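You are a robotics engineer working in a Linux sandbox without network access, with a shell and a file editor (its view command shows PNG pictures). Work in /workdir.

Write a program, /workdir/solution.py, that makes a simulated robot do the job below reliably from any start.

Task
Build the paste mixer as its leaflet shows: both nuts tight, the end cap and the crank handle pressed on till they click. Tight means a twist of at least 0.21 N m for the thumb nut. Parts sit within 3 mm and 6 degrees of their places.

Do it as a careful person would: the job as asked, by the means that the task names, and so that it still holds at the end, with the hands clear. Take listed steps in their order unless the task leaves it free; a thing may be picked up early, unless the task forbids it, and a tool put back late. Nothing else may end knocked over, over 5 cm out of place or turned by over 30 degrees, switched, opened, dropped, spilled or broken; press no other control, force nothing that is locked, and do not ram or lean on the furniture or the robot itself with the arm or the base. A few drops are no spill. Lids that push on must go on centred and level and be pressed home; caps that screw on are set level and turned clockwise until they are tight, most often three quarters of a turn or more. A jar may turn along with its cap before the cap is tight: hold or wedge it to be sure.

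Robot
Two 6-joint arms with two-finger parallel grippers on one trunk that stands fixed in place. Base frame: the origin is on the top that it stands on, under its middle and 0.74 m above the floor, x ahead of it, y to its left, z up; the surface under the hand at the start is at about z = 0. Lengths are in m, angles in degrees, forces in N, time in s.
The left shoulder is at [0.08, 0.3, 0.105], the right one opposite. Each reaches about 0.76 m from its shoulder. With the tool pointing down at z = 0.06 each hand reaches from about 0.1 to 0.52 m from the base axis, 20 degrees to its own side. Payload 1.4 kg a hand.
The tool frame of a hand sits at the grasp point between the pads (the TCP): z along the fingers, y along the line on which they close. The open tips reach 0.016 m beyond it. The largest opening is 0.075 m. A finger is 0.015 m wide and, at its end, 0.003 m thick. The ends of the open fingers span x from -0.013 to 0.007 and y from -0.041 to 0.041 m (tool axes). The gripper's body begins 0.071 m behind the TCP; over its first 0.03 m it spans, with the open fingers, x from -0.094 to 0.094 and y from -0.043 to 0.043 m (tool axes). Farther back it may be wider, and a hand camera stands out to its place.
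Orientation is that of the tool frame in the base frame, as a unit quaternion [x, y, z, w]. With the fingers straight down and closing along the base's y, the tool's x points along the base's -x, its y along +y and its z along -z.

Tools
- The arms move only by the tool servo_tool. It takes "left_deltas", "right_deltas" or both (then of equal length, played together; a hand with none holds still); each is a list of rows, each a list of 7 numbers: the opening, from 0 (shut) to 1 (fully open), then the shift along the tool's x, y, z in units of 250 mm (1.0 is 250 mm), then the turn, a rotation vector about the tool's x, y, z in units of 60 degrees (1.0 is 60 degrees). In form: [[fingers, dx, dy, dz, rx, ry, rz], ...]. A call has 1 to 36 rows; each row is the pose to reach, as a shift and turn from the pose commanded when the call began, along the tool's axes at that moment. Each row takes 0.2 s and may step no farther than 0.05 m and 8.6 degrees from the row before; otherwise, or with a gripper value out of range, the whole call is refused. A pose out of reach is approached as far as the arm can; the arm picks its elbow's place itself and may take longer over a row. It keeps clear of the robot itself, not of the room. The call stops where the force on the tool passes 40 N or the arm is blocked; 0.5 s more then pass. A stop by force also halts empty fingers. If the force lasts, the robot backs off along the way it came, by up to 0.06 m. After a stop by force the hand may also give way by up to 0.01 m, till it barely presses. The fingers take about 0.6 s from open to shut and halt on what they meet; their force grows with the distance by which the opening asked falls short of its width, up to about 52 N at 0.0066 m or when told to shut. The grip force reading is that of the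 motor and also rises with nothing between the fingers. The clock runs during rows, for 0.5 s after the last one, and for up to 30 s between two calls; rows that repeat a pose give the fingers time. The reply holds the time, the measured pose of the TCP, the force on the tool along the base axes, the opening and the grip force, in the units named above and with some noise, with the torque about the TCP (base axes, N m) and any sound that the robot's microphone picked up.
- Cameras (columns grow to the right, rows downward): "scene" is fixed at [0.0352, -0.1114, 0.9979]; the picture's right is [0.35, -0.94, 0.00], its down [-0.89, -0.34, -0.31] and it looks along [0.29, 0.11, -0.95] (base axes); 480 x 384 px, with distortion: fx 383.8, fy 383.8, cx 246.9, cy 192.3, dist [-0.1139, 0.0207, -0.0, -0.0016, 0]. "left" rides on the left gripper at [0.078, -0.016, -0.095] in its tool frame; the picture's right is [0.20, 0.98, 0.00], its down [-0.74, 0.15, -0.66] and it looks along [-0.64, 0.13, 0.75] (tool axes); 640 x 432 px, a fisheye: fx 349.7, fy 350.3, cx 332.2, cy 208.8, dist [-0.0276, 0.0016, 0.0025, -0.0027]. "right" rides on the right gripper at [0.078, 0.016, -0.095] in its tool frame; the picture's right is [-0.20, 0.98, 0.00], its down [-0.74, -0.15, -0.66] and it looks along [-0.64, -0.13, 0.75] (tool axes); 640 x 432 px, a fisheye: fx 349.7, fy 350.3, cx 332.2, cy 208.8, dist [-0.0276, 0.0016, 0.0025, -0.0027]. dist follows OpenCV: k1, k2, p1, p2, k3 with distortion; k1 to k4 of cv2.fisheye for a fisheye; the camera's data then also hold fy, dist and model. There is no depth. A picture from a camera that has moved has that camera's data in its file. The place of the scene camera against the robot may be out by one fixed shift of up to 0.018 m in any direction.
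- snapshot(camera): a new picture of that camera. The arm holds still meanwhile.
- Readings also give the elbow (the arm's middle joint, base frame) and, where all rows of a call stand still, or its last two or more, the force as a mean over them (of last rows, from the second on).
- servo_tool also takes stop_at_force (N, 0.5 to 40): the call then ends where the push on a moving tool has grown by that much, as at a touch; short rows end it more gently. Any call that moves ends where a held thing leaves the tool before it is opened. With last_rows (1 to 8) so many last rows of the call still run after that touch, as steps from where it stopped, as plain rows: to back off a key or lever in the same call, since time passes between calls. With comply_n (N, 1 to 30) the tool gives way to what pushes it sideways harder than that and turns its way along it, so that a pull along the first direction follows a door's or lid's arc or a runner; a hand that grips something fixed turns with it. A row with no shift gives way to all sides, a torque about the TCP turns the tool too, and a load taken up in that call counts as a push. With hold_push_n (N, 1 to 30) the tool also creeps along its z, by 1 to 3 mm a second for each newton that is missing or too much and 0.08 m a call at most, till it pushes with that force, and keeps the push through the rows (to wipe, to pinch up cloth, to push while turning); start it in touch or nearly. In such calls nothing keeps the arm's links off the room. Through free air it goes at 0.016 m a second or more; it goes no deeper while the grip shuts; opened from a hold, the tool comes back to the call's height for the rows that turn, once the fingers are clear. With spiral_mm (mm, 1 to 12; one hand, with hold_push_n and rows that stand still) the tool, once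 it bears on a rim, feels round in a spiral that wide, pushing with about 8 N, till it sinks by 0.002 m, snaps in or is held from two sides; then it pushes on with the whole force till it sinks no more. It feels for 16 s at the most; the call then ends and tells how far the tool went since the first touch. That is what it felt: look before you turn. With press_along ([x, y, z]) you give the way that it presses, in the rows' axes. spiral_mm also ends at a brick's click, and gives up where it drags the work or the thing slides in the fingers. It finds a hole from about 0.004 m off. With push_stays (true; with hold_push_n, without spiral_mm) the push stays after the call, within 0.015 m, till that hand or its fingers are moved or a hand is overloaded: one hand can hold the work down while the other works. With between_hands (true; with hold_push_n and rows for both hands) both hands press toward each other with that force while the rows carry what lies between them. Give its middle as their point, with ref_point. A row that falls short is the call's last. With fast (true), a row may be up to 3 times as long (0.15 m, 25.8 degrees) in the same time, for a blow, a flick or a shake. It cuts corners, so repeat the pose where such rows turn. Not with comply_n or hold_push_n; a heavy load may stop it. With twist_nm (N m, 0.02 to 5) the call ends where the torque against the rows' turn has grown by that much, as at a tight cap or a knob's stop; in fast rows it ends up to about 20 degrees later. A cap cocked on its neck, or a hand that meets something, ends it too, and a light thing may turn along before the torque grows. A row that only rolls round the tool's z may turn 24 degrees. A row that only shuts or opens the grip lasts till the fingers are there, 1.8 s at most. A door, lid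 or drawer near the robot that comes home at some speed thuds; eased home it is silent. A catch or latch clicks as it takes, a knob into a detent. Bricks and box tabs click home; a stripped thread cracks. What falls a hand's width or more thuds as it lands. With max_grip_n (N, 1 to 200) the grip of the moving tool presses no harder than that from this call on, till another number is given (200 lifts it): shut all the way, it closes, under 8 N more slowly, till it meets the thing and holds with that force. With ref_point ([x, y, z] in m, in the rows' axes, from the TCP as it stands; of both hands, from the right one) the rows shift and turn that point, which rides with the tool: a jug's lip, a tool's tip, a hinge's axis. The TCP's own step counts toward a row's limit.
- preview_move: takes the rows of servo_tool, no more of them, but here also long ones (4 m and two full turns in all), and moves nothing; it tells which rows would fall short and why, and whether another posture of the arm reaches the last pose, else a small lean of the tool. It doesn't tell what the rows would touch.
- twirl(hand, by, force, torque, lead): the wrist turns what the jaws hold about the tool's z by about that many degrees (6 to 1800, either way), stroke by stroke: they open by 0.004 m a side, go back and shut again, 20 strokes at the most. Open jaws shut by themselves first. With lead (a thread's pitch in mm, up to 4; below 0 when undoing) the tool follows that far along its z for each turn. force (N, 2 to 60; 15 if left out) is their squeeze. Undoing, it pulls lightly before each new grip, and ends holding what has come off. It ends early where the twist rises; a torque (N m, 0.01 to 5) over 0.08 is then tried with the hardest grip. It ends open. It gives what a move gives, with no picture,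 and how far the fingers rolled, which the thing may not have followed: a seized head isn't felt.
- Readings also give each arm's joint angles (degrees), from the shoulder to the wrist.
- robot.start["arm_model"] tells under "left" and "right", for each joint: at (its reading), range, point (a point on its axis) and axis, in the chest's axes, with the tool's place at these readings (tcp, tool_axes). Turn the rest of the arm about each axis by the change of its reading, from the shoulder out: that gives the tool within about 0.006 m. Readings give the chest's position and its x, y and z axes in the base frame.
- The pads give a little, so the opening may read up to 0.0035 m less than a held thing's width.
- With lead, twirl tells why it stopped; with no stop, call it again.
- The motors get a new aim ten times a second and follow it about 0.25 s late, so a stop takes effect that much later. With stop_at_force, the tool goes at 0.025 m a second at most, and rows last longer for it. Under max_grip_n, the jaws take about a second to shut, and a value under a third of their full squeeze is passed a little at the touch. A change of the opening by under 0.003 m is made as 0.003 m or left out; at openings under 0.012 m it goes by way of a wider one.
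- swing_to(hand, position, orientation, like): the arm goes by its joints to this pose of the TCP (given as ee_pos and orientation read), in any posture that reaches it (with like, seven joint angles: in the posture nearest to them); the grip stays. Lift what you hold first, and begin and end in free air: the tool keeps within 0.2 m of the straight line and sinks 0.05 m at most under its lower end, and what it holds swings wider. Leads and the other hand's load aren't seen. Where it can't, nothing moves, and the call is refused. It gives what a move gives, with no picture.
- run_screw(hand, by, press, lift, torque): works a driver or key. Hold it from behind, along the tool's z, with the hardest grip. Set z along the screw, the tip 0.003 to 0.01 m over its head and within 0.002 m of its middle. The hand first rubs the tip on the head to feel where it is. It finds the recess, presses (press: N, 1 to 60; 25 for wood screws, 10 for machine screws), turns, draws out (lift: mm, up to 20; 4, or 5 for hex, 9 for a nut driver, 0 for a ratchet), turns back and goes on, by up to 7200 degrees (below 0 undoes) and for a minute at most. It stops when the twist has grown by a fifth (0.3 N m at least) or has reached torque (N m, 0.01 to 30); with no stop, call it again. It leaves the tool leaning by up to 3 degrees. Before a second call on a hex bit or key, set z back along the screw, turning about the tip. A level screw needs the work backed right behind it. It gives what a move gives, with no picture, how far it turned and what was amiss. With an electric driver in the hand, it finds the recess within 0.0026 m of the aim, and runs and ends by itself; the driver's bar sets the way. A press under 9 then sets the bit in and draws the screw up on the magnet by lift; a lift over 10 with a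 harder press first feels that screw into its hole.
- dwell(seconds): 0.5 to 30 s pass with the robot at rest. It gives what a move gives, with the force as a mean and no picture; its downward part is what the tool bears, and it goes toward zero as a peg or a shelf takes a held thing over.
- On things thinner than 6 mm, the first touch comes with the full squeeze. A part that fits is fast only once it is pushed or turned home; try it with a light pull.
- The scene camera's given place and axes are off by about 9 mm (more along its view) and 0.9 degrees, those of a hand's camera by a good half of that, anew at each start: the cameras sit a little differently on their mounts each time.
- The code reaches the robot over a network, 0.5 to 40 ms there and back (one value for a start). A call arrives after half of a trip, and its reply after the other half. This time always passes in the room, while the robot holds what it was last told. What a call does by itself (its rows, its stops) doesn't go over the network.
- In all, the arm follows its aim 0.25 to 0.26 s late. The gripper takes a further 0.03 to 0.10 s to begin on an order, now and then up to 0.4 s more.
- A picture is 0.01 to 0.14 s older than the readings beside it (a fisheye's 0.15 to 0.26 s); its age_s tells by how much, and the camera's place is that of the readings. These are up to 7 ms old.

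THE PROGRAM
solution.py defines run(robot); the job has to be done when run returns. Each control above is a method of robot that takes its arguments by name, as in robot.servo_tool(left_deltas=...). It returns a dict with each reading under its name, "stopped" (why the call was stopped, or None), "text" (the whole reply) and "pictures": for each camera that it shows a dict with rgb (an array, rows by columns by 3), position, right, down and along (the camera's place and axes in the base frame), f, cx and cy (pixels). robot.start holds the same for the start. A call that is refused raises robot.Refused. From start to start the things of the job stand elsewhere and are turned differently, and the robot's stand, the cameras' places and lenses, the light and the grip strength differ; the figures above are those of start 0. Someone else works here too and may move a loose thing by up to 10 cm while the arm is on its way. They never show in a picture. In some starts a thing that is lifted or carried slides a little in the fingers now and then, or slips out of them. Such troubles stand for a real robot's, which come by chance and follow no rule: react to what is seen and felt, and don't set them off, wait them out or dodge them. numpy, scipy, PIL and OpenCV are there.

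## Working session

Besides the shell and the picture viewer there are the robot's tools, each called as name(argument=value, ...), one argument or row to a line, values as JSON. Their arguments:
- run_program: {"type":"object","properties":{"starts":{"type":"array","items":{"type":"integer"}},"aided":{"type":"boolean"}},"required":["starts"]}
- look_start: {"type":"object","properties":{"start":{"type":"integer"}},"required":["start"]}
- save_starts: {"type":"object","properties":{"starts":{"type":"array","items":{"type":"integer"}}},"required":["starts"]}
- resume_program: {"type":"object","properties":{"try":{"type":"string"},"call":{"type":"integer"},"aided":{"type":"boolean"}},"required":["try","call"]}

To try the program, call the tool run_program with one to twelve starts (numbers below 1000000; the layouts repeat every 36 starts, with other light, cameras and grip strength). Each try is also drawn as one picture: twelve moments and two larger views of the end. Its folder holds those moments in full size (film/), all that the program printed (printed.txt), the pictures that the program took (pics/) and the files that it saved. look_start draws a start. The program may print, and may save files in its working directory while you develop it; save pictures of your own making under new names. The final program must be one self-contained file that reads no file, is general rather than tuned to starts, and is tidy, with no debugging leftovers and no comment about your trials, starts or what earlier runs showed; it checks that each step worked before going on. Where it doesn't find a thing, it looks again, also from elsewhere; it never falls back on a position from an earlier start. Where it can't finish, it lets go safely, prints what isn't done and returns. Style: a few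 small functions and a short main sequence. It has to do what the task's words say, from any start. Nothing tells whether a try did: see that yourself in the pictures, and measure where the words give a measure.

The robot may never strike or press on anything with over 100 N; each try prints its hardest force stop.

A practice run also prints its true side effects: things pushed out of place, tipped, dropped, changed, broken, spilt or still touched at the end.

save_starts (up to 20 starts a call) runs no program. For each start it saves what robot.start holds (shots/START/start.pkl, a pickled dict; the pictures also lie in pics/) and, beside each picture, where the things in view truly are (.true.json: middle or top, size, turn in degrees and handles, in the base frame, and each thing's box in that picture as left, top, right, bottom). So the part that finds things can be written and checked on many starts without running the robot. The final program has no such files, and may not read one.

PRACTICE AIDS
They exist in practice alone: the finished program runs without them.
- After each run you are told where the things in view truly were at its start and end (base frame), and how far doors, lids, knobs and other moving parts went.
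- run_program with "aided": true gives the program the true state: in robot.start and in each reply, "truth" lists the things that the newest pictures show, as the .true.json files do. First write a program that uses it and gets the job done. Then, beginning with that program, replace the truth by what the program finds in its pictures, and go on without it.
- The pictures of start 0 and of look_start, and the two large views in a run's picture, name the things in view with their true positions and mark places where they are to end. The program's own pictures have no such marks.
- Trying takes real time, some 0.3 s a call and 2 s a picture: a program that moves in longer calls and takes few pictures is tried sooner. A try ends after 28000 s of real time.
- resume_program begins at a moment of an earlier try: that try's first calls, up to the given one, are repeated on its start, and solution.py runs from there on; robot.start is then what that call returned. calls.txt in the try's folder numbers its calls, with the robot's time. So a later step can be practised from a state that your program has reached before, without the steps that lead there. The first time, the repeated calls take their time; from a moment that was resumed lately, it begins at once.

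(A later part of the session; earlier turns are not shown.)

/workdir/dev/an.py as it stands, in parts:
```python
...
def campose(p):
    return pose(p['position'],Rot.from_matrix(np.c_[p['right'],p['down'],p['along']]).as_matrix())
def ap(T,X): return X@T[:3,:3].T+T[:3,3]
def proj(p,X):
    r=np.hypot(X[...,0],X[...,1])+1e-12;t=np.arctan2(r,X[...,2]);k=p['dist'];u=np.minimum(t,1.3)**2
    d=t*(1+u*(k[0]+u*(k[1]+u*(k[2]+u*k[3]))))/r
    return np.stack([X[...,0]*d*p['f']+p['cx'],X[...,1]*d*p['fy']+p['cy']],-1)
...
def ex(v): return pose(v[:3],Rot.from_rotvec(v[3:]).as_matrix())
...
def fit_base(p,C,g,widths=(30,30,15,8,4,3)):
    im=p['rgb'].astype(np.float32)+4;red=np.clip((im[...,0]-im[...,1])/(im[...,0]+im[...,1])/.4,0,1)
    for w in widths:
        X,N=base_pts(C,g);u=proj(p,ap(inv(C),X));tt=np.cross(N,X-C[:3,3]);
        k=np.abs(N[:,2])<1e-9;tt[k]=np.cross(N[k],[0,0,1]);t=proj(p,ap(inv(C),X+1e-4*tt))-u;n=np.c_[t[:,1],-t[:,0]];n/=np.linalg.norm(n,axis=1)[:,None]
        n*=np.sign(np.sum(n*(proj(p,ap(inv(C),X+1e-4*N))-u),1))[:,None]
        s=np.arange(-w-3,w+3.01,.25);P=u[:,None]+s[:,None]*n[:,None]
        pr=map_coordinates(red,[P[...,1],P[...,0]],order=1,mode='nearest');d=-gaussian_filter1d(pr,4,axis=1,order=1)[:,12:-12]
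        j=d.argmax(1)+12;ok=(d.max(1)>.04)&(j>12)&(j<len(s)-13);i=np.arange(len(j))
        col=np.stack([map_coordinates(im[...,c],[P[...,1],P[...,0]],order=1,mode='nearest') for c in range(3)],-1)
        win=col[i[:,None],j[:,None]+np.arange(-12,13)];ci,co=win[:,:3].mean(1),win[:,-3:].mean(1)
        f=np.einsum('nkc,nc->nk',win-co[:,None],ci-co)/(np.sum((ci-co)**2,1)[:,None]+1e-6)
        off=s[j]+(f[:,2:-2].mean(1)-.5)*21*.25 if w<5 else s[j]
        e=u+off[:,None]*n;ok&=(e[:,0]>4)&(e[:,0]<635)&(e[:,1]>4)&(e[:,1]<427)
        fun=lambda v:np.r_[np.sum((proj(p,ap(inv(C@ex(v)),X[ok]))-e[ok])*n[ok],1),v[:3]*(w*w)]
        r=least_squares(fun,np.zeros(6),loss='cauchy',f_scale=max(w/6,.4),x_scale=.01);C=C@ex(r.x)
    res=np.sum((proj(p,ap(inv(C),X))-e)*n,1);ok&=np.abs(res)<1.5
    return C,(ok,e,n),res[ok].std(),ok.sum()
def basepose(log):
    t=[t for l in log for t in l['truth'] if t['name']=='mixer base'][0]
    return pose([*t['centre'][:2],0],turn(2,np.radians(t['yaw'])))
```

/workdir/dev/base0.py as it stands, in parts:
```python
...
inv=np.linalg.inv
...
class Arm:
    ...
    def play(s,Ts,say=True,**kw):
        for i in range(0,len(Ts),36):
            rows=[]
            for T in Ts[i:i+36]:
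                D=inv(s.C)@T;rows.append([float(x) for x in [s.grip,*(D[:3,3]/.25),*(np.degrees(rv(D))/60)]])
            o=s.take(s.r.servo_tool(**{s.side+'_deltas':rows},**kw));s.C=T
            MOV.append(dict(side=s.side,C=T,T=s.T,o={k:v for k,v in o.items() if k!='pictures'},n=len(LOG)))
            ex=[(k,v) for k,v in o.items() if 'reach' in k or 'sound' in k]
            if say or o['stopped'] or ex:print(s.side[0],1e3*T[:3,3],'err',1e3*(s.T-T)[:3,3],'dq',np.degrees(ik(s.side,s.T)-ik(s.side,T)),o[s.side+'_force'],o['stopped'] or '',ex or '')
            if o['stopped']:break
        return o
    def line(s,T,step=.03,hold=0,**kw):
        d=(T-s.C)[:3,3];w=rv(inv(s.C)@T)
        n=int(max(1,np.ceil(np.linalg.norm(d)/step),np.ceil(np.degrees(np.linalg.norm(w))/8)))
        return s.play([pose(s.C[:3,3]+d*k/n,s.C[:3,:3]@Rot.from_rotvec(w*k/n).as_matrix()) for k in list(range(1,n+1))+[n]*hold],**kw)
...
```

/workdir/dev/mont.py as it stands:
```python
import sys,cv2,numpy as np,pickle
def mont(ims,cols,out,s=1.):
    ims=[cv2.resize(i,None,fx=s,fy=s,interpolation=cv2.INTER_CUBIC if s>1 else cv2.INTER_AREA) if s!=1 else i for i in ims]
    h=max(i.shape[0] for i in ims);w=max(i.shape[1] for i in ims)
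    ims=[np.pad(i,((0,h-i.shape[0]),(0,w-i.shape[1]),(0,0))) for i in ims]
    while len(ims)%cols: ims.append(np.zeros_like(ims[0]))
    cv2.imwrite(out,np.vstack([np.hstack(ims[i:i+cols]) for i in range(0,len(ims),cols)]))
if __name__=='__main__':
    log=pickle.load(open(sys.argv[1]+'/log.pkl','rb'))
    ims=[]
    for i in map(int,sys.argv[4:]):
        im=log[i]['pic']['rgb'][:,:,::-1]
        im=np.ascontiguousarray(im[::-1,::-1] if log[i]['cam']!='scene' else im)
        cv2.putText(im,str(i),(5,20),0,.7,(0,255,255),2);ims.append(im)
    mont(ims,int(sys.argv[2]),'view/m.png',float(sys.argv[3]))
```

View /workdir/view/m.png

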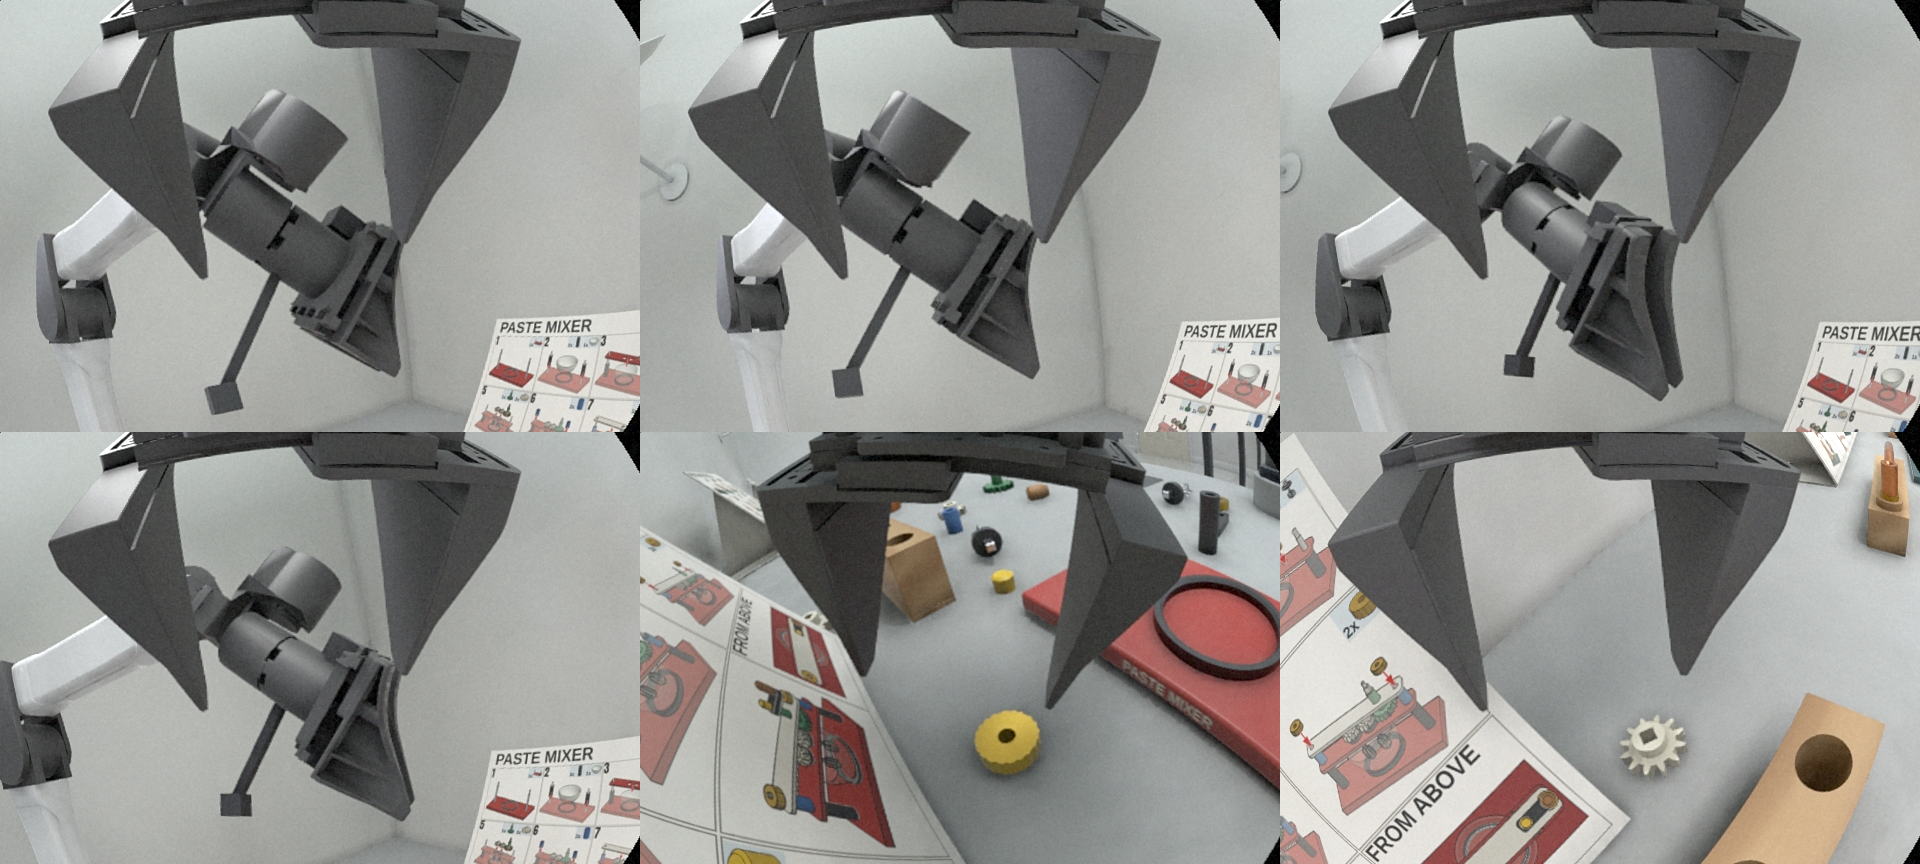

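```bash
cd /workdir
cat > dev/vis.py <<'E'
import numpy as np, cv2
from scipy.ndimage import map_coordinates, gaussian_filter1d
MM=1e-3

def unit(v): return v/(np.linalg.norm(v,axis=-1,keepdims=True)+1e-12)

def rounded(length,width,radius,x=0.0,y=0.0):
    """Outline of a rounded rectangle, counter-clockwise."""
    n=int(np.clip(3+radius*.6,3,16));out=[]
    for k,(a,b) in enumerate(((1,1),(-1,1),(-1,-1),(1,-1))):
        t=(k+(np.arange(n)+.5)/n)*np.pi/2
        s=radius*(1+(np.pi/n/2)**2/8)
        out.append(np.c_[x+a*(length/2-radius)+s*np.cos(t),y+b*(width/2-radius)+s*np.sin(t)])
    return np.vstack(out)
def circle(d,x=0.0,y=0.0): return rounded(d,d,d/2,x,y)

class Solid:
    def __init__(s,paint,z0,z1,*loops,taper=1.0,step=2.5):
        s.paint,s.z0,s.z1,s.taper=paint,z0*MM,z1*MM,taper
        s.loops=[np.asarray(l,float)[::(-1 if k else 1)]*MM for k,l in enumerate(loops)]
        s.lo=np.r_[s.loops[0].min(0)*max(1,taper),s.z0];s.hi=np.r_[s.loops[0].max(0)*max(1,taper),s.z1]
        s.mask=np.zeros(((s.hi-s.lo)[1::-1]/2.5e-4).astype(int)+2,np.uint8)
        cv2.fillPoly(s.mask,[np.round((l-s.lo[:2])/2.5e-4).astype(np.int32) for l in s.loops],1)
        E=[]
        for k,l in enumerate(s.loops):
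            a=np.c_[l,np.full(len(l),s.z0)];b=np.c_[l*taper,np.full(len(l),s.z1)]
            a2,b2=np.roll(a,-1,0),np.roll(b,-1,0);n=unit(np.cross(a2-a,b-a));up=np.tile([0,0,1.],(len(l),1))
            E+=[np.stack(e,1) for e in ((a,a2,n,-up),(b,b2,n,up),(a,b,n,np.roll(n,1,0)))]
        E=np.vstack(E);cnt=np.maximum(1,np.round(np.linalg.norm(E[:,1]-E[:,0],axis=1)/(step*MM))).astype(int)
        f=np.concatenate([(np.arange(c)+.5)/c for c in cnt])[:,None];E=np.repeat(E,cnt,0)
        s.X=E[:,0]*(1-f)+E[:,1]*f;s.t=unit(E[:,1]-E[:,0]);s.n=E[:,2:]
    def outline(s,eye):
        v=eye-s.X;k=np.prod(np.einsum('nij,nj->ni',s.n,v),1)<0
        n=unit(np.cross(s.t[k],v[k]));n*=np.sign(np.sum(n*s.n[k].sum(1),1))[:,None]
        return s.X[k],s.t[k],n
    def hit(s,eye,X):
        """Where the rays from the eye through X first meet the solid (1 is at X)."""
        d=X-eye+1e-12;a,b=(s.lo-eye)/d,(s.hi-eye)/d
        t0,t1=np.maximum(np.minimum(a,b).max(1),0),np.maximum(a,b).min(1);k=np.flatnonzero(t0<t1);out=np.full(len(X),np.inf)
        if len(k):
            t=np.linspace(t0[k],t1[k],12,axis=1);P=eye+t[...,None]*d[k,None]
            sc=1+(s.taper-1)*(P[...,2:]-s.z0)/(s.z1-s.z0)
            ij=np.clip(np.round((P[...,:2]/sc-s.lo[:2])/2.5e-4).astype(int),-1,np.array(s.mask.shape[::-1])-1)
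            out[k]=np.where(s.mask[ij[...,1],ij[...,0]]>0,t,np.inf).min(1)
        return out

def feature(paint,c):
    c=c+6;r,g,b=np.log(c[...,0]),np.log(c[...,1]),np.log(c[...,2])
    return {'red':lambda:np.clip(r-g,0,.7),'black':lambda:-r,'blue':lambda:np.clip(b-r,0,.8),'green':lambda:np.clip(g-r,0,.5),'yellow':lambda:np.clip(g-b,0,.9),
     'wood':lambda:np.clip(r-b,0,.8),'white':lambda:g,'ivory':lambda:(r-b)*3,'steel':lambda:g}[paint]()

def edges(p,C,items,target,w):
    """items: list of (T,solid); returns for target indices: X(local), pixel, normal, ok"""
    out=[]
    for i in target:
        T,s=items[i];X,t,n=s.outline((inv(T)@C)[:3,3]);W=ap(T,X+n*6e-4);ok=np.ones(len(X),bool)
        for U,o in items:
            iU=inv(U);h=o.hit((iU@C)[:3,3],ap(iU,W));ok&=(h==np.inf) if o.paint==s.paint else (h>.99)
        M=inv(C)@T;u=proj(p,ap(M,X));d=unit(proj(p,ap(M,X+1e-4*t))-u);m=np.c_[d[:,1],-d[:,0]]
        m*=np.sign(np.sum(m*(proj(p,ap(M,X+1e-4*n))-u),1))[:,None]
        ok&=(u[:,0]>4)&(u[:,0]<635)&(u[:,1]>4)&(u[:,1]<427)
        if 'mask' in p:ok[ok]=p['mask'][u[ok,1].astype(int),u[ok,0].astype(int)]==0
        X,u,m,n=X[ok],u[ok],m[ok],n[ok]
        if not len(X):continue
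        st=np.arange(-w-4,w+4.01,.5);P=(u[:,None]+st[:,None]*m[:,None]).astype(np.float32)
        col=cv2.remap(p['rgb'].astype(np.float32),P,None,cv2.INTER_LINEAR,borderMode=cv2.BORDER_REPLICATE)
        g=-gaussian_filter1d(feature(s.paint,col),1.6,axis=1,order=1)[:,8:-8]
        if s.paint=='steel':g=np.abs(g)
        j=g.argmax(1)+8;ok=(g.max(1)>.025)&(j>8)&(j<len(st)-9);k=np.arange(len(j))
        win=col[k[:,None],j[:,None]+np.arange(-7,8)];ci,co=win[:,:3].mean(1),win[:,-3:].mean(1)
        f=np.einsum('nkc,nc->nk',win-co[:,None],ci-co)/(np.sum((ci-co)**2,1)[:,None]+1e-6)
        df=np.maximum(-gaussian_filter1d(f,1,axis=1,order=1),0)**2+1e-12
        off=st[j]+(df@np.arange(-7,8)/df.sum(1))*.5
        out.append((i,X[ok],(u+off[:,None]*m)[ok],m[ok],n[ok],len(ok)))
    return out
E
cat >> dev/an.py <<'E'
exec(open('/workdir/dev/vis.py').read())
E
cat > /tmp/b.py <<'E'
import sys;sys.path.insert(0,'dev')
from an import *
ims=[]
for side in ('left','right'):
    A=[pickle.load(open(f'shots/{i}/start.pkl','rb'))['pictures'][side]['rgb'].astype(float) for i in range(24)]
    m=np.mean([a.max(2)<.55*np.median(a[:130].max(2)) for a in A],0)
    np.save(f'/tmp/mask_{side}.npy',m)
    ims.append(np.repeat((255-m*255).astype(np.uint8)[...,None],3,2))
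mont(ims,2,'view/m.png',1.3)
E
python3 /tmp/b.py
```

```text
(no output)
```

View /workdir/view/m.png

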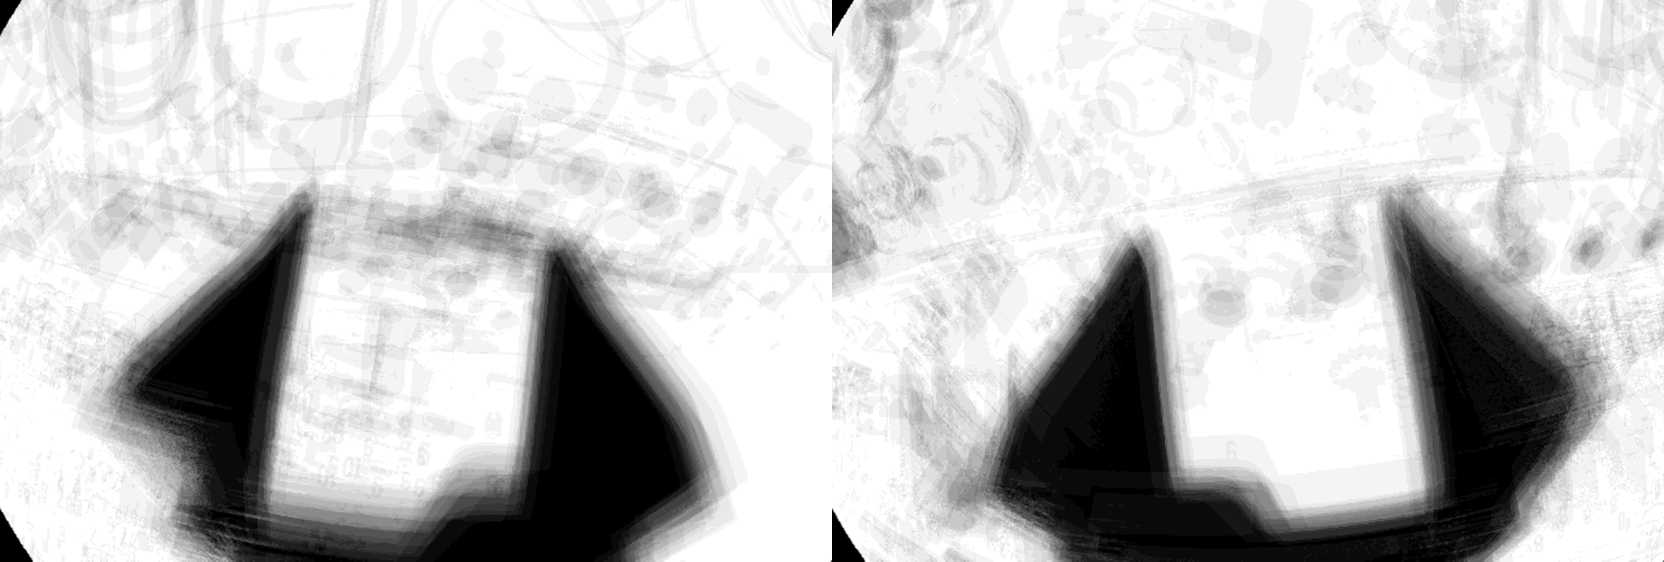

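```bash
cd /workdir; cat > dev/cal1.py <<'E'
import sys;sys.path.insert(0,'dev')
from an import *
def model(g):
    b,h,ch,ro,ri,hr,px,d1,d2,zs,dt1,dt2,zt,py=g
    return [Solid('red',0,ch,rounded(250-ch*1.2,2*b-ch*1.2,1),step=4),Solid('red',ch*.6,h-ch*.6,rounded(250,2*b,1.5),step=4),Solid('red',h-ch,h,rounded(250-ch*1.2,2*b-ch*1.2,1),step=4),
      Solid('black',h,h+hr,circle(2*ro),circle(2*ri)),Solid('steel',h,zs,circle(d1,-px,py)),Solid('steel',h,zs,circle(d2,px,py)),Solid('steel',zs,zt,circle(dt1,-px,py)),Solid('steel',zs,zt,circle(dt2,px,py))]
MASK={s:cv2.dilate((np.load(f'/tmp/mask_{s}.npy')>.7).astype(np.uint8),np.ones((41,41))) for s in ('left','right')}
def dshape(model,g,E,C):
    """normal displacement of outline points per shape parameter"""
    def near(S):
        o=[]
        for i,X,e,m,n,_ in E:
            Y,t,nn=S[i].outline(C[:3,3]);j=(np.linalg.norm(X[:,None]-Y,axis=2)+.01*np.linalg.norm(n[:,None]-nn,axis=2)).argmin(1);o.append(np.sum((Y[j]-X)*nn[j],1))
        return np.concatenate(o)
    return np.array([np.clip(near(S)/1e-5,-2,2) for S in model]).T
if __name__=='__main__':
  g=np.array([63.8,12,1,46.7,39.4,6,102,10,10,110,8,8,131,0]);V=[]
  for r in ('004_start8','004_start7','004_start3'):
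    log=pickle.load(open(f'runs/{r}/log.pkl','rb'));B=basepose(log)
    for l in log:
        if l['tag'] in('base','step'):
            l['B']=B;l['run']=r;l['pic']['mask']=MASK[l['cam']];l['c']=fit_base(l['pic'],inv(B)@campose(l['pic']),np.array([.125,.0635,.011,.043,.0035,.015]),(30,30,15,8))[0];V.append(l)
  for it in range(4):
    S=[(np.eye(4),s) for s in model(g)];DS=[model(g+d*.01) for d in np.eye(len(g))];H=0;b=0;st=[]
    for l in V:
        if it<3 and l['tag']!='base':continue
        p=l['pic']
        for w in (5,2):
            C=l['c'];E=edges(p,C,S,range(8),w);X,e,m,n=[np.vstack([x[k] for x in E]) for k in (1,2,3,4)]
            r=least_squares(lambda v:np.sum((proj(p,ap(inv(C@ex(v)),X))-e)*m,1),np.zeros(6),loss='cauchy',f_scale=.3*w/2,x_scale=.01);l['c']=C@ex(r.x)
        l['E']=(X,e,m);W=1/np.sqrt(1+(r.fun/.4)**2);st.append(np.median(np.abs(r.fun)))
        def fun(v):
            q=dict(p);q['f']*=1+v[6];q['fy']*=1+v[6]+v[9];q['cx']+=350*v[7];q['cy']+=350*v[8];q['dist']=p['dist']+[v[10],0,0,0]
            return np.sum((proj(q,ap(inv(l['c']@ex(v[:6])),X+v[11]*n))-e)*m,1)
        J=np.array([(fun(d*1e-6)-r.fun)/1e-6 for d in np.eye(12)]).T*W[:,None]
        J=np.c_[J[:,:11],W*1e3*np.concatenate([np.full(len(x[1]),x[0]<3) for x in E]),J[:,11:]*dshape(DS,g,E,C)];A=J[:,6:]-J[:,:6]@np.linalg.lstsq(J[:,:6],J[:,6:])[0];H=H+A.T@A;b=b+A.T@(r.fun*W)
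    print(np.mean(st),np.max(st),'intr',-np.linalg.solve(H,b)*1e3)
    d=np.linalg.solve(H[5:,5:],b[5:])*1e3;g-=d[1:];print(-d[0],g)
  for l in V:l['pic']={k:v for k,v in l['pic'].items() if k not in('rgb','mask')}
  pickle.dump(V,open('/tmp/V.pkl','wb'))
E
export OMP_NUM_THREADS=1; time python3 dev/cal1.py
```

```text
0.3569839174711534 0.5230171393739271 intr [ 8.68  2.18  2.32 -0.6   0.1  -0.93  0.32  0.58 -0.65 -0.58  0.39  0.67  0.02 -0.41 -0.43  0.26 -0.36 -0.38  0.26 -0.02]
-0.7496341888037785 [ 64.05  12.39   0.37  46.16  39.83   6.75 102.04   9.6    9.57 110.12   7.61   7.6  131.02  -0.07]
0.2853129851698172 0.5021414914770777 intr [ 3.32  2.36 -2.88 -0.4  -1.78 -0.83  0.14  0.79 -0.21 -0.21  0.08  0.16 -0.05 -0.31 -0.36 -0.04 -0.16 -0.28 -0.28  0.02]
-0.7455320407867405 [ 64.16  13.1    0.16  45.98  39.94   6.95 102.04   9.29   9.21 110.08   7.46   7.32 130.72  -0.08]
0.30659566629369633 0.5026687824189331 intr [ 0.85  2.47 -4.29 -0.2  -1.75 -0.77  0.07  0.38 -0.06 -0.08 -0.    0.1  -0.06 -0.28 -0.31 -0.36 -0.17 -0.38 -0.76  0.04]
-0.7338832509327643 [ 64.21  13.47   0.1   45.92  39.97   7.07 102.03   9.02   8.9  109.77   7.3    6.95 130.01  -0.05]
0.30734898243514536 0.4906854818458648 intr [ 5.77  1.58 -2.79 -0.19 -2.93 -0.92  0.14  0.35  0.01 -0.01  0.02  0.15 -0.3  -0.39 -0.38  0.05  0.04 -0.35 -0.61 -0.08]
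-0.7042667475937943 [ 64.27  13.69   0.14  45.98  40.07   7.32 101.88   8.63   8.53 109.81   7.3    6.59 129.56  -0.18]
real	1m46.793s
user	1m45.875s
sys	0m0.786s
```

```bash
cd /workdir; cat > /tmp/b.py <<'E'
import sys;sys.path.insert(0,'dev')
from cal1 import *
g=np.array([63.8,12,.5,46,40,7,102,10,10,110,8,8,131,0]);V=pickle.load(open('/tmp/V.pkl','rb'))
log=[l for l in pickle.load(open(f'runs/004_start8/log.pkl','rb')) if l['tag'] in('base','step')]
S=[(np.eye(4),s) for s in model(g)];ims=[]
for k in (3,5):
    p=log[k]['pic'];p['mask']=MASK['left'];C=V[k]['c']
    for w in (4,2):
        E=edges(p,C,S,range(8),w);X,e,m,n=[np.vstack([x[k] for x in E]) for k in (1,2,3,4)]
        r=least_squares(lambda v:np.sum((proj(p,ap(inv(C@ex(v)),X))-e)*m,1),np.zeros(6),loss='cauchy',f_scale=.5,x_scale=.01);C=C@ex(r.x)
    u=proj(p,ap(inv(C),X));lo=np.maximum(u.min(0)-6,0).astype(int);hi=(u.max(0)+6).astype(int);z=3.3
    im=cv2.resize(p['rgb'][lo[1]:hi[1],lo[0]:hi[0],::-1],None,fx=z,fy=z,interpolation=cv2.INTER_CUBIC);im=(255*np.clip(im/190,0,1)**.75).astype(np.uint8)
    for a,mm,rr in zip(u,m,r.fun):
        a=(a-lo+.5)*z-.5;cv2.line(im,tuple((a*16).astype(int)),tuple(((a-mm*rr*25)*16).astype(int)),(0,255,0) if rr<0 else (255,0,0),1,cv2.LINE_AA,4)
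    ims.append(im[::-1,::-1])
    if k==3:
      for i in (5,40,70):
        P=(u[i]+np.arange(-5,6)[:,None]*m[i]).astype(np.float32)[None];print(X[i]*1e3);print(cv2.remap(p['rgb'],P,None,cv2.INTER_LINEAR)[0].T)
mont(ims,2,'view/m.png')
E
python3 /tmp/b.py
```

```text
[-97.97 -63.5    0.  ]
[[72 62 59 58 57 61 63 67 71 72 75]
 [29 24 23 23 31 48 61 68 73 74 77]
 [27 24 23 24 32 46 59 68 72 75 78]]
[ 61.98 -63.5    0.  ]
[[72 66 60 58 54 55 62 65 66 66 67]
 [26 24 22 22 24 35 55 63 66 68 70]
 [25 23 21 21 23 34 55 63 66 69 72]]
[-29.98 -63.8    0.3 ]
[[67 74 77 70 61 57 61 62 62 65 67]
 [39 55 64 60 51 50 58 64 65 67 69]
 [35 52 63 57 49 51 60 63 65 67 70]]
```

View /workdir/view/m.png

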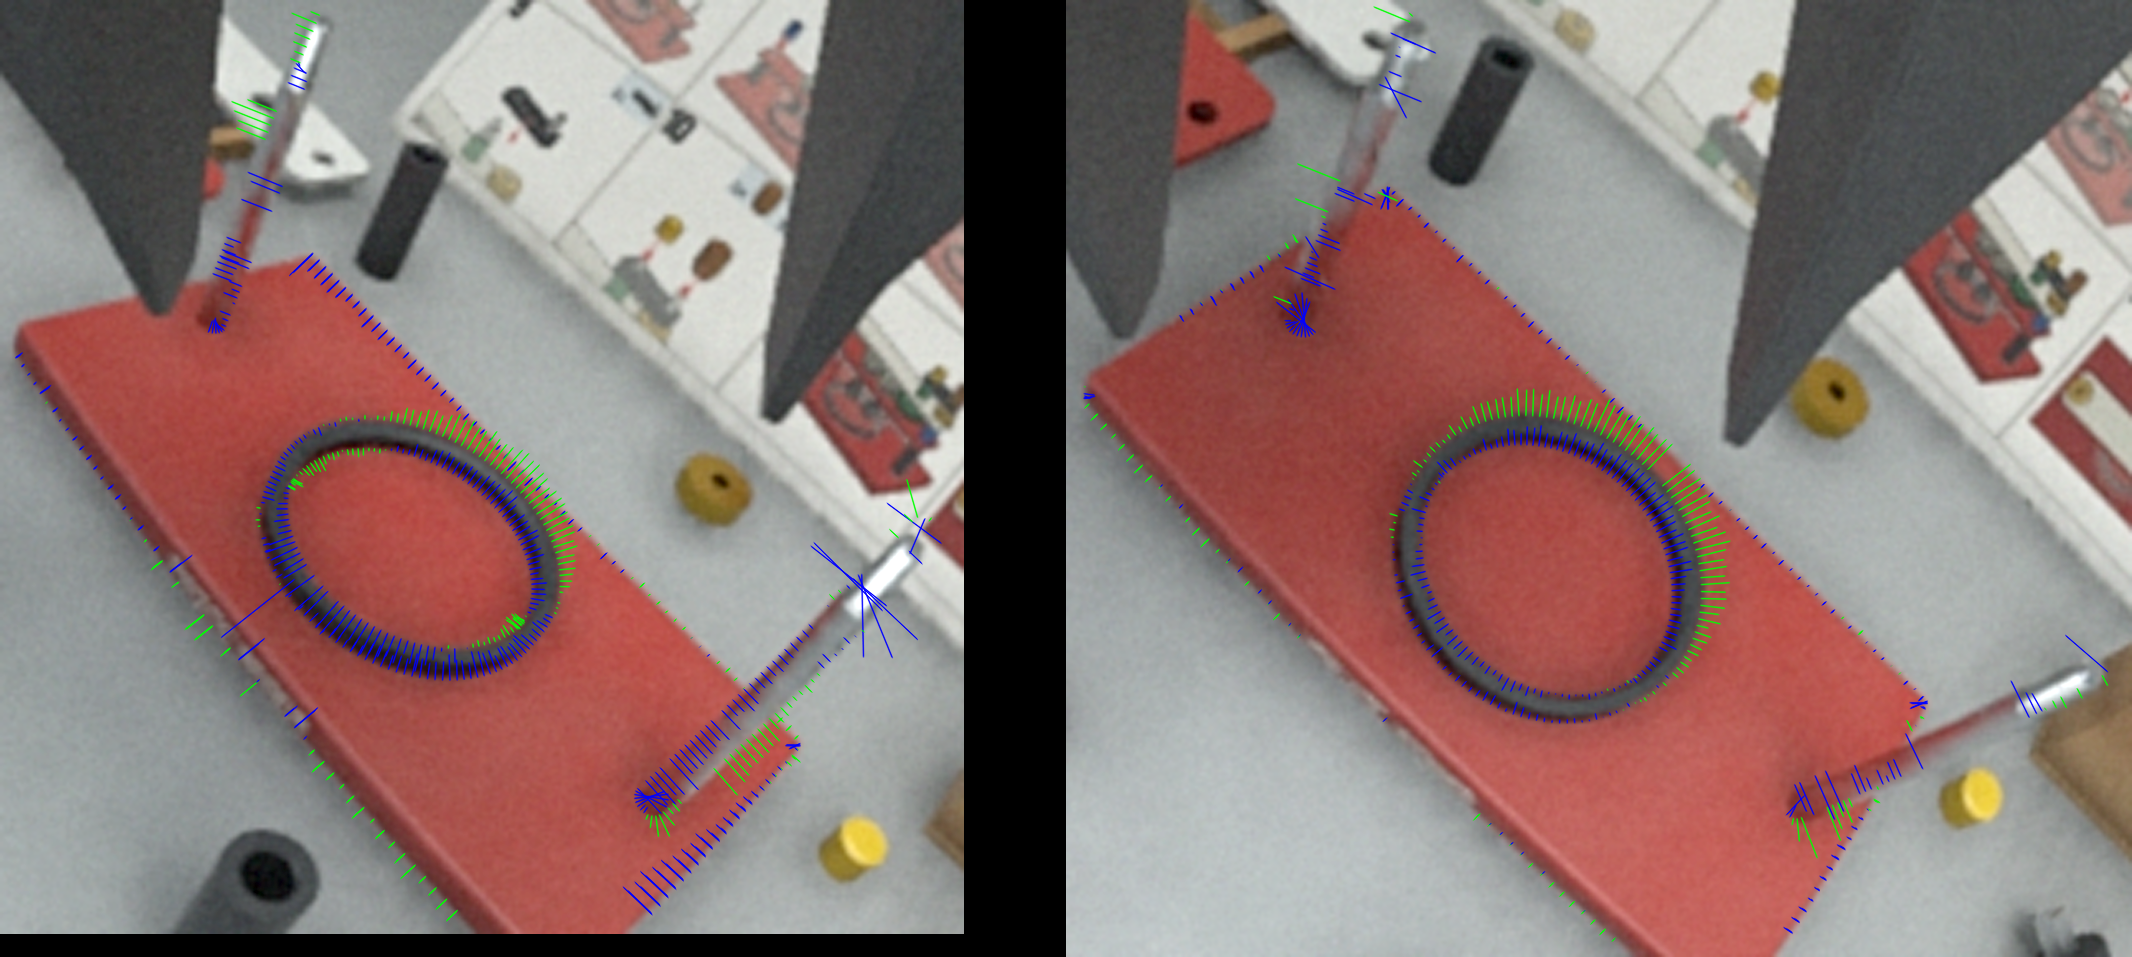

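```bash
cd /workdir; python3 - <<'E'
s=open('dev/vis.py').read()
s=s.replace("win=col[k[:,None],j[:,None]+np.arange(-7,8)];","win=col[k[:,None],j[:,None]+np.arange(-7,8)];win=100*(win/100)**GAM[0];win=(win[...,:1]*1.03-win[...,1:2]) if GAM[1] else win;")
s=s.replace("MM=1e-3","MM=1e-3;GAM=[1,0]")
s=s.replace("'black':lambda:-r,","'black':lambda:-r,'ring':lambda:-(c[...,0]-c[...,1])/60,")
open('dev/vis.py','w').write(s)
E
cat > /tmp/b.py <<'E'
import sys;sys.path.insert(0,'dev')
from cal1 import *
V=[l for l in pickle.load(open('/tmp/V.pkl','rb'))]
log=[l for r in ('004_start8','004_start7','004_start3') for l in pickle.load(open(f'runs/{r}/log.pkl','rb')) if l['tag'] in('base','step')]
for l,k in zip(V,log):l['pic']=k['pic'];l['pic']['mask']=MASK[l['cam']]
V=[l for l in V if l['tag']=='base'][::2]
def mod(g):
    S=model(np.r_[g,102,10,10,110,8,8,131,0]);S[3].paint='ring';return S
for GAM[:] in ([1,1],[2.2,1],[2.2,0]):
  g=np.array([63.8,12,1,46,40,7])
  for it in range(2):
    S=[(np.eye(4),s) for s in mod(g)];DS=[mod(g+d*.01) for d in np.eye(len(g))];H={};b={};st=[]
    for l in V:
        p=l['pic']
        for w in (2,):
            C=l['c'];E=edges(p,C,S,range(4),w);X,e,m,n=[np.vstack([x[k] for x in E]) for k in (1,2,3,4)]
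            r=least_squares(lambda v:np.sum((proj(p,ap(inv(C@ex(v)),X))-e)*m,1),np.zeros(6),loss='cauchy',f_scale=.3*w/2,x_scale=.01);l['c']=C@ex(r.x)
        l['E']=(X,e,m);W=1/np.sqrt(1+(r.fun/.4)**2);st.append(np.median(np.abs(r.fun)))
        def fun(v):
            q=dict(p);q['f']*=1+v[6];q['fy']*=1+v[6]+v[9];q['cx']+=350*v[7];q['cy']+=350*v[8];q['dist']=p['dist']+[v[10],0,0,0]
            return np.sum((proj(q,ap(inv(l['c']@ex(v[:6])),X+v[11]*n))-e)*m,1)
        J=np.array([(fun(d*1e-6)-r.fun)/1e-6 for d in np.eye(12)]).T*W[:,None]
        J=np.c_[J[:,:11],W*1e3*np.concatenate([np.full(len(x[1]),1 if x[0]<3 else -1) for x in E]),J[:,11:]*dshape(DS,g,E,C)];A=J[:,6:]-J[:,:6]@np.linalg.lstsq(J[:,:6],J[:,6:])[0];k=l['run']+l['cam'];H[k]=H.get(k,0)+A.T@A;b[k]=b.get(k,0)+A.T@(r.fun*W)
    if it==1 and GAM==[2.2,1]:
        for k in H:print(k,-np.linalg.solve(H[k][:6,:6],b[k][:6])*1e3)
    H=sum(H.values());b=sum(b.values())
    print(GAM,np.mean(st),np.max(st),'intr',-np.linalg.solve(H,b)*1e3)
    d=np.linalg.solve(H[5:,5:],b[5:])*1e3;g-=d[1:];g[2]=max(g[2],.2);print(-d[0],g)
E
export OMP_NUM_THREADS=1; time python3 /tmp/b.py
```

```text
[1, 1] 0.23932549926881236 0.37029124469048386 intr [ -7.84   2.34 -16.67  -4.29  -1.47  -0.33  -0.08   0.24  -0.66  -0.28   0.7   -0.22]
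-0.4100293393891068 [63.79 12.39  0.37 45.62 40.79  6.77]
[1, 1] 0.21747510174933232 0.392217124099849 intr [ -4.58   1.61 -16.2   -3.73  -2.12  -0.46  -0.03   0.37  -0.16  -0.14   0.28  -0.45]
-0.48777016616738667 [63.8  12.85  0.23 45.45 41.12  6.36]
[2.2, 1] 0.2564379119568363 0.46350287862877426 intr [  1.12   1.42 -10.27   0.05  -6.82  -0.68  -0.     0.33  -0.68  -0.3    0.37  -0.75]
-0.595408837303445 [63.81 12.22  0.33 45.85 40.36  6.38]
004_start8left [  1.51  -0.19 -21.34   0.73 -12.21  -0.49]
004_start8right [-9.36 -7.62 -6.08  3.48 -7.64 -0.5 ]
004_start7left [ -0.54  -0.17  -8.49   0.21 -14.82  -0.5 ]
004_start7right [ 9.97  0.28 -3.61 -0.17 -3.49 -0.51]
004_start3left [ -0.64  -3.39  -9.18  -1.41 -11.55  -0.55]
004_start3right [ 2.8   1.45 -0.36  5.32 -4.86 -0.54]
[2.2, 1] 0.2845948159180332 0.45420917422958973 intr [ 0.09 -0.85 -9.58  0.24 -6.43 -0.4  -0.12 -0.27 -0.25  0.2  -0.05 -0.01]
-0.30529224105658725 [63.69 11.84  0.2  46.22 40.3   6.51]
[2.2, 0] 0.22476268369116792 0.32553997302483634 intr [ 6.31  2.12 -7.61 -0.76 -3.03 -0.59  0.09  1.75 -0.54 -0.19  0.3  -0.76]
-0.4229018387217104 [63.86 13.56  0.48 46.02 40.21  6.46]
[2.2, 0] 0.2269163527292278 0.3430091007919048 intr [ 8.64  1.55 -5.26 -0.05 -3.89 -0.71  0.12  0.67 -0.25 -0.36  0.23 -0.55]
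-0.44918720948886504 [63.9  13.92  0.24 46.   40.29  6.23]
real	0m21.508s
user	0m21.191s
sys	0m0.300s
```

```bash
cd /workdir; cat > /tmp/b.py <<'E'
import sys;sys.path.insert(0,'dev')
from cal1 import *
V=[l for l in pickle.load(open('/tmp/V.pkl','rb'))]
log=[l for r in ('004_start8','004_start7','004_start3') for l in pickle.load(open(f'runs/{r}/log.pkl','rb')) if l['tag'] in('base','step')]
for l,k in zip(V,log):l['pic']=k['pic'];l['pic']['mask']=MASK[l['cam']]
V=[l for l in V if l['tag']=='base']
def mod(g):
    S=model(np.r_[g,102,10,10,110,8,8,131,0]);S[3].paint='ring';return S
GAM[:]=[1,1];S=[(np.eye(4),s) for s in mod([64,12,.4,46,40,6.5])]
G={}
for l in V[:22]:
    p=l['pic'];C=l['c'];E=edges(p,C,S,range(4),2);X,e,m,n=[np.vstack([x[k] for x in E]) for k in (1,2,3,4)]
    sg=np.concatenate([np.full(len(x[1]),1 if x[0]<3 else -1) for x in E])
    r=least_squares(lambda v:np.sum((proj(p,ap(inv(C@ex(v[:6])),X))-e)*m,1)+v[6]*sg,np.zeros(7),loss='cauchy',f_scale=.5,x_scale=.01);C=C@ex(r.x[:6])
    u=proj(p,ap(inv(C),X));col=cv2.remap(p['rgb'].astype(np.float32),(u[:,None]+np.arange(-4,4.1,.5)[:,None]*m[:,None]).astype(np.float32),None,cv2.INTER_CUBIC)
    for x,c,s,rr in zip(X,col,sg,r.fun):
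        key=('plate','end' if abs(x[0])>.123 else 'side',x[2]>.006) if s>0 else ('ring','out' if np.hypot(*x[:2])>.043 else 'in',x[2]>.015)
        G.setdefault(key,[]).append((c,rr))
np.set_printoptions(precision=0)
for k in sorted(G):
    print(k,len(G[k]),'%.2f %.2f'%(np.median([x[1] for x in G[k]]),np.std([x[1] for x in G[k]])));print(np.mean([x[0] for x in G[k]],0).T[:2])
ims=[]
for k in (3,30,50,100):
    p=V[k]['pic'];u=proj(p,ap(inv(V[k]['c']),np.array([0,0,.015]))).astype(int)
    c=p['rgb'][max(u[1]-10,0):u[1]+50,u[0]-60:u[0]];y=cv2.cvtColor(c,cv2.COLOR_RGB2YCrCb)
    ims+=[cv2.resize(np.repeat(cv2.normalize(y[...,j],None,0,255,cv2.NORM_MINMAX)[...,None],3,2),None,fx=4,fy=4,interpolation=0) for j in (0,1)]
mont(ims,8,'view/m.png')
E
export OMP_NUM_THREADS=1; time python3 /tmp/b.py
```

```text
('plate', 'end', np.False_) 462 0.02 0.56
[[77. 72. 68. 66. 63. 61. 59. 58. 59. 62. 65. 67. 68. 68. 68. 68. 69.]
 [29. 28. 27. 27. 27. 28. 30. 33. 39. 47. 54. 61. 65. 68. 69. 70. 72.]]
('plate', 'end', np.True_) 1797 0.06 0.34
[[116. 116. 116. 114. 111. 108. 105. 104. 104. 103. 102. 100.  98.  96.  95.  94.  94.]
 [ 46.  46.  46.  46.  46.  48.  53.  61.  71.  81.  89.  94.  96.  97.  98.  98.  98.]]
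('plate', 'side', np.False_) 2174 0.07 0.33
[[102. 100.  98.  94.  90.  84.  80.  78.  79.  81.  83.  84.  84.  83.  83.  83.  84.]
 [ 46.  46.  45.  43.  41.  40.  41.  46.  54.  63.  72.  78.  82.  84.  86.  87.  88.]]
('plate', 'side', np.True_) 2659 0.08 0.18
[[118. 119. 118. 117. 114. 111. 108. 107. 107. 107. 106. 104. 102. 100.  99.  98.  99.]
 [ 46.  46.  45.  45.  45.  47.  53.  62.  73.  84.  93.  98. 101. 102. 102. 103. 103.]]
('ring', 'in', np.False_) 1136 0.73 0.31
[[ 35.  32.  30.  29.  31.  37.  47.  60.  74.  85.  92.  97.  99. 100. 101. 101. 102.]
 [ 35.  31.  27.  23.  20.  19.  21.  27.  32.  36.  39.  39.  39.  38.  38.  38.  38.]]
('ring', 'in', np.True_) 1255 0.36 0.47
[[ 37.  38.  39.  41.  44.  49.  58.  70.  81.  91.  97. 101. 103. 104. 105. 106. 106.]
 [ 36.  38.  39.  38.  36.  35.  35.  37.  40.  41.  42.  42.  41.  41.  41.  41.  41.]]
('ring', 'out', np.False_) 1212 0.08 0.22
[[ 34.  32.  31.  31.  31.  34.  39.  49.  61.  75.  86.  94.  99. 101. 102. 103. 104.]
 [ 32.  31.  29.  27.  24.  22.  21.  24.  28.  34.  38.  41.  42.  42.  42.  42.  42.]]
('ring', 'out', np.True_) 1036 -0.42 0.43
[[ 33.  34.  35.  37.  39.  41.  45.  51.  60.  70.  81.  90.  97. 102. 105. 107. 108.]
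 [ 30.  34.  37.  39.  40.  40.  39.  39.  40.  41.  42.  43.  43.  43.  43.  42.  43.]]
real	0m1.014s
user	0m0.794s
sys	0m0.191s
```

View /workdir/view/m.png

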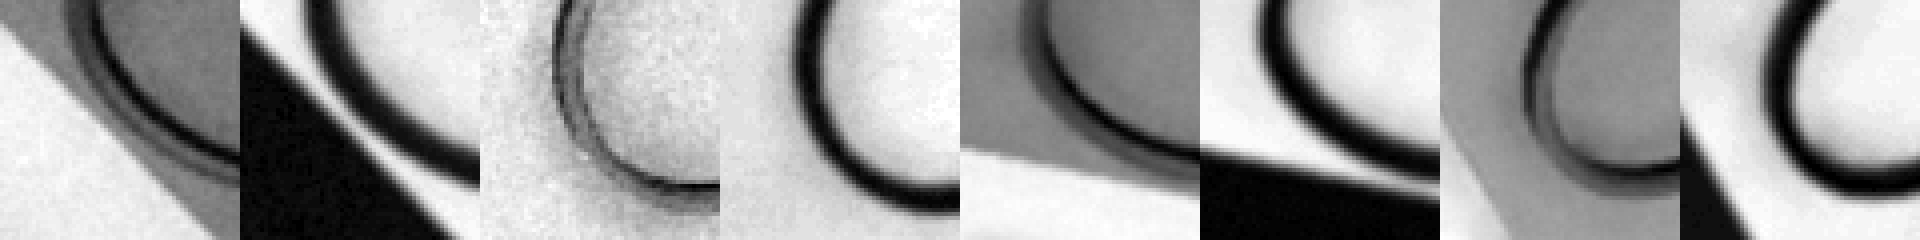

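```bash
cd /workdir; cat > /tmp/b.py <<'E'
import sys;sys.path.insert(0,'dev')
from cal1 import *
V=[l for l in pickle.load(open('/tmp/V.pkl','rb'))]
log=[l for r in ('004_start8','004_start7','004_start3') for l in pickle.load(open(f'runs/{r}/log.pkl','rb')) if l['tag'] in('base','step')]
for l,k in zip(V,log):l['pic']=k['pic'];l['pic']['mask']=MASK[l['cam']]
def mod(g):
    b,h,ro,ri,hr,x,y,z0=g
    return [Solid('red',z0,h,rounded(250,2*b,1.5),step=3),Solid('ring',12,hr,circle(2*ro,x,y),circle(2*ri,x,y))]+model([64,12,1,46,40,7,102,10,10,110,8,8,131,0])[4:]
def dX(X,i):
    D=np.zeros((8,len(X),3));r=np.hypot(X[:,0],X[:,1]);e=unit(X*[1,1,0]);pl=i==0
    D[0,:,1]=pl*np.sign(X[:,1]);D[1,:,2]=pl*(X[:,2]>.006);D[2]=e*(~pl&(r>.043))[:,None];D[3]=e*(~pl&(r<.043))[:,None];D[4,:,2]=~pl*(X[:,2]>.015);D[5,:,0]=~pl;D[6,:,1]=~pl;D[7,:,2]=pl*(X[:,2]<.006)
    return D
for GAM[:] in ([2.2,1],[1,1]):
  g=np.array([63.8,12,46,40,19,0,0,0])
  for it in range(3):
    S=[(np.eye(4),s) for s in mod(g)];H={};b={};st=[]
    for l in V:
        if it<2 and l['tag']!='base':continue
        p=l['pic']
        C=l['c'];E=edges(p,C,S,range(2),2);X,e,m,n=[np.vstack([x[k] for x in E]) for k in (1,2,3,4)];i=np.concatenate([np.full(len(x[1]),x[0]) for x in E])
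        r=least_squares(lambda v:np.sum((proj(p,ap(inv(C@ex(v[:6])),X))-e)*m,1)+v[6]*(1-2*i),np.zeros(7),loss='cauchy',f_scale=.4,x_scale=.01);l['c']=C@ex(r.x[:6])
        l['E']=(X,e-m*(r.x[6]*(1-2*i))[:,None],m);W=1/np.sqrt(1+(r.fun/.4)**2);st.append(np.median(np.abs(r.fun)));D=dX(X,i)
        def fun(v):
            q=dict(p);q['f']*=1+v[6];q['fy']*=1+v[6]+v[9];q['cx']+=350*v[7];q['cy']+=350*v[8];q['dist']=p['dist']+[v[10],0,0,0]
            return np.sum((proj(q,ap(inv(l['c']@ex(v[:6])),X+np.tensordot(v[12:],D,1)))-e)*m,1)+(r.x[6]+v[11]*1e3)*(1-2*i)
        J=np.array([(fun(d*1e-6)-r.fun)/1e-6 for d in np.eye(20)]).T*W[:,None];l['H']=J[:,:6].T@J[:,:6]
        A=J[:,6:]-J[:,:6]@np.linalg.lstsq(J[:,:6],J[:,6:])[0];k=l['run']+l['cam'];H[k]=H.get(k,0)+A.T@A;b[k]=b.get(k,0)+A.T@(r.fun*W)
    if it==2:
        for k in H:print(k,-np.linalg.solve(H[k],b[k])*1e3)
    H=sum(H.values());b=sum(b.values())
    d=np.linalg.solve(H[5:,5:],b[5:])*1e3;g-=d[1:];print(GAM,np.mean(st),np.max(st),r.x[6],g)
for l in V:l['pic']={k:v for k,v in l['pic'].items() if k not in('rgb','mask')}
pickle.dump(V,open('/tmp/V2.pkl','wb'))
E
export OMP_NUM_THREADS=1; time python3 /tmp/b.py
```

```text
[2.2, 1] 0.18608720017897543 0.3637277337820103 -0.31518599632278094 [63.72 11.81 45.88 40.27 18.81 -0.04  0.    0.01]
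[2.2, 1] 0.17099126709695808 0.25790420789228385 -0.4805722416599665 [63.75 11.83 45.57 40.5  18.82 -0.04 -0.03  0.03]
004_start8left [ -5.28 -12.18 -17.6   -1.25 -11.6   -0.56   0.28   0.48  -0.53   0.35  -0.86  -0.12   0.16  -1.13]
004_start8right [-0.39 -4.7  -0.88 -1.86 -1.35 -0.33 -0.    0.16 -0.43  0.3  -0.24  0.2  -0.11 -0.85]
004_start7left [ -9.24   0.44  -6.58  -2.4  -12.62  -0.71   0.3    0.01  -0.85   0.45  -1.11  -0.27  -0.06  -0.55]
004_start7right [-0.39  1.98 -2.14 -0.8  -1.6  -0.19  0.05 -0.1  -0.33  0.14 -0.03  0.09 -0.15  0.43]
004_start3left [-10.65  -0.96  -6.64  -2.8   -9.36  -0.77   0.29   0.38  -0.81   0.47  -1.17  -0.35   0.16  -0.8 ]
004_start3right [ -7.46   2.54 -11.35  -0.37  -6.24  -0.2   -0.07   0.    -0.39   0.07  -0.17   0.06  -0.03   0.4 ]
[2.2, 1] 0.20553514669172324 0.30819094992342 -0.6398869945902349 [63.98 12.24 45.08 40.95 18.08 -0.25  0.04 -0.64]
[1, 1] 0.26245170908759813 0.4089137532365093 0.0036155785272370144 [63.7  10.79 45.79 40.49 18.81 -0.01  0.03  0.13]
[1, 1] 0.16304297247851146 0.30076690922376914 -0.04291528369955978 [63.8  10.43 45.49 40.73 18.48 -0.01  0.01  0.08]
004_start8left [  0.61   3.31   1.9    0.08 -10.85  -0.91   0.42  -0.01  -1.14   0.67  -1.05  -0.14  -0.03  -1.53]
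004_start8right [-3.04 -3.99  2.49 -1.66 -0.66 -0.32  0.07  0.13 -0.42  0.28 -0.24  0.19 -0.07 -0.68]
004_start7left [-11.08   8.58   2.15  -1.41  -9.25  -0.69   0.25  -0.28  -0.93   0.48  -0.95  -0.34  -0.04  -0.43]
004_start7right [-5.95 -0.21 -0.98 -1.73  1.   -0.13  0.08 -0.16 -0.28  0.07  0.02  0.13 -0.14  0.58]
004_start3left [-3.46  3.78  7.23 -2.1  -6.56 -0.88  0.4   0.11 -1.06  0.65 -0.97 -0.26  0.03 -1.19]
004_start3right [-9.01  0.59 -7.55 -1.25 -2.97 -0.19 -0.06 -0.27 -0.32  0.09 -0.37  0.11 -0.03  0.14]
[1, 1] 0.16762298352483457 0.23393052270220827 -0.3719883089363884 [64.07 10.63 44.81 41.26 17.76 -0.14  0.07 -0.54]
real	0m18.338s
user	0m18.153s
sys	0m0.156s
```

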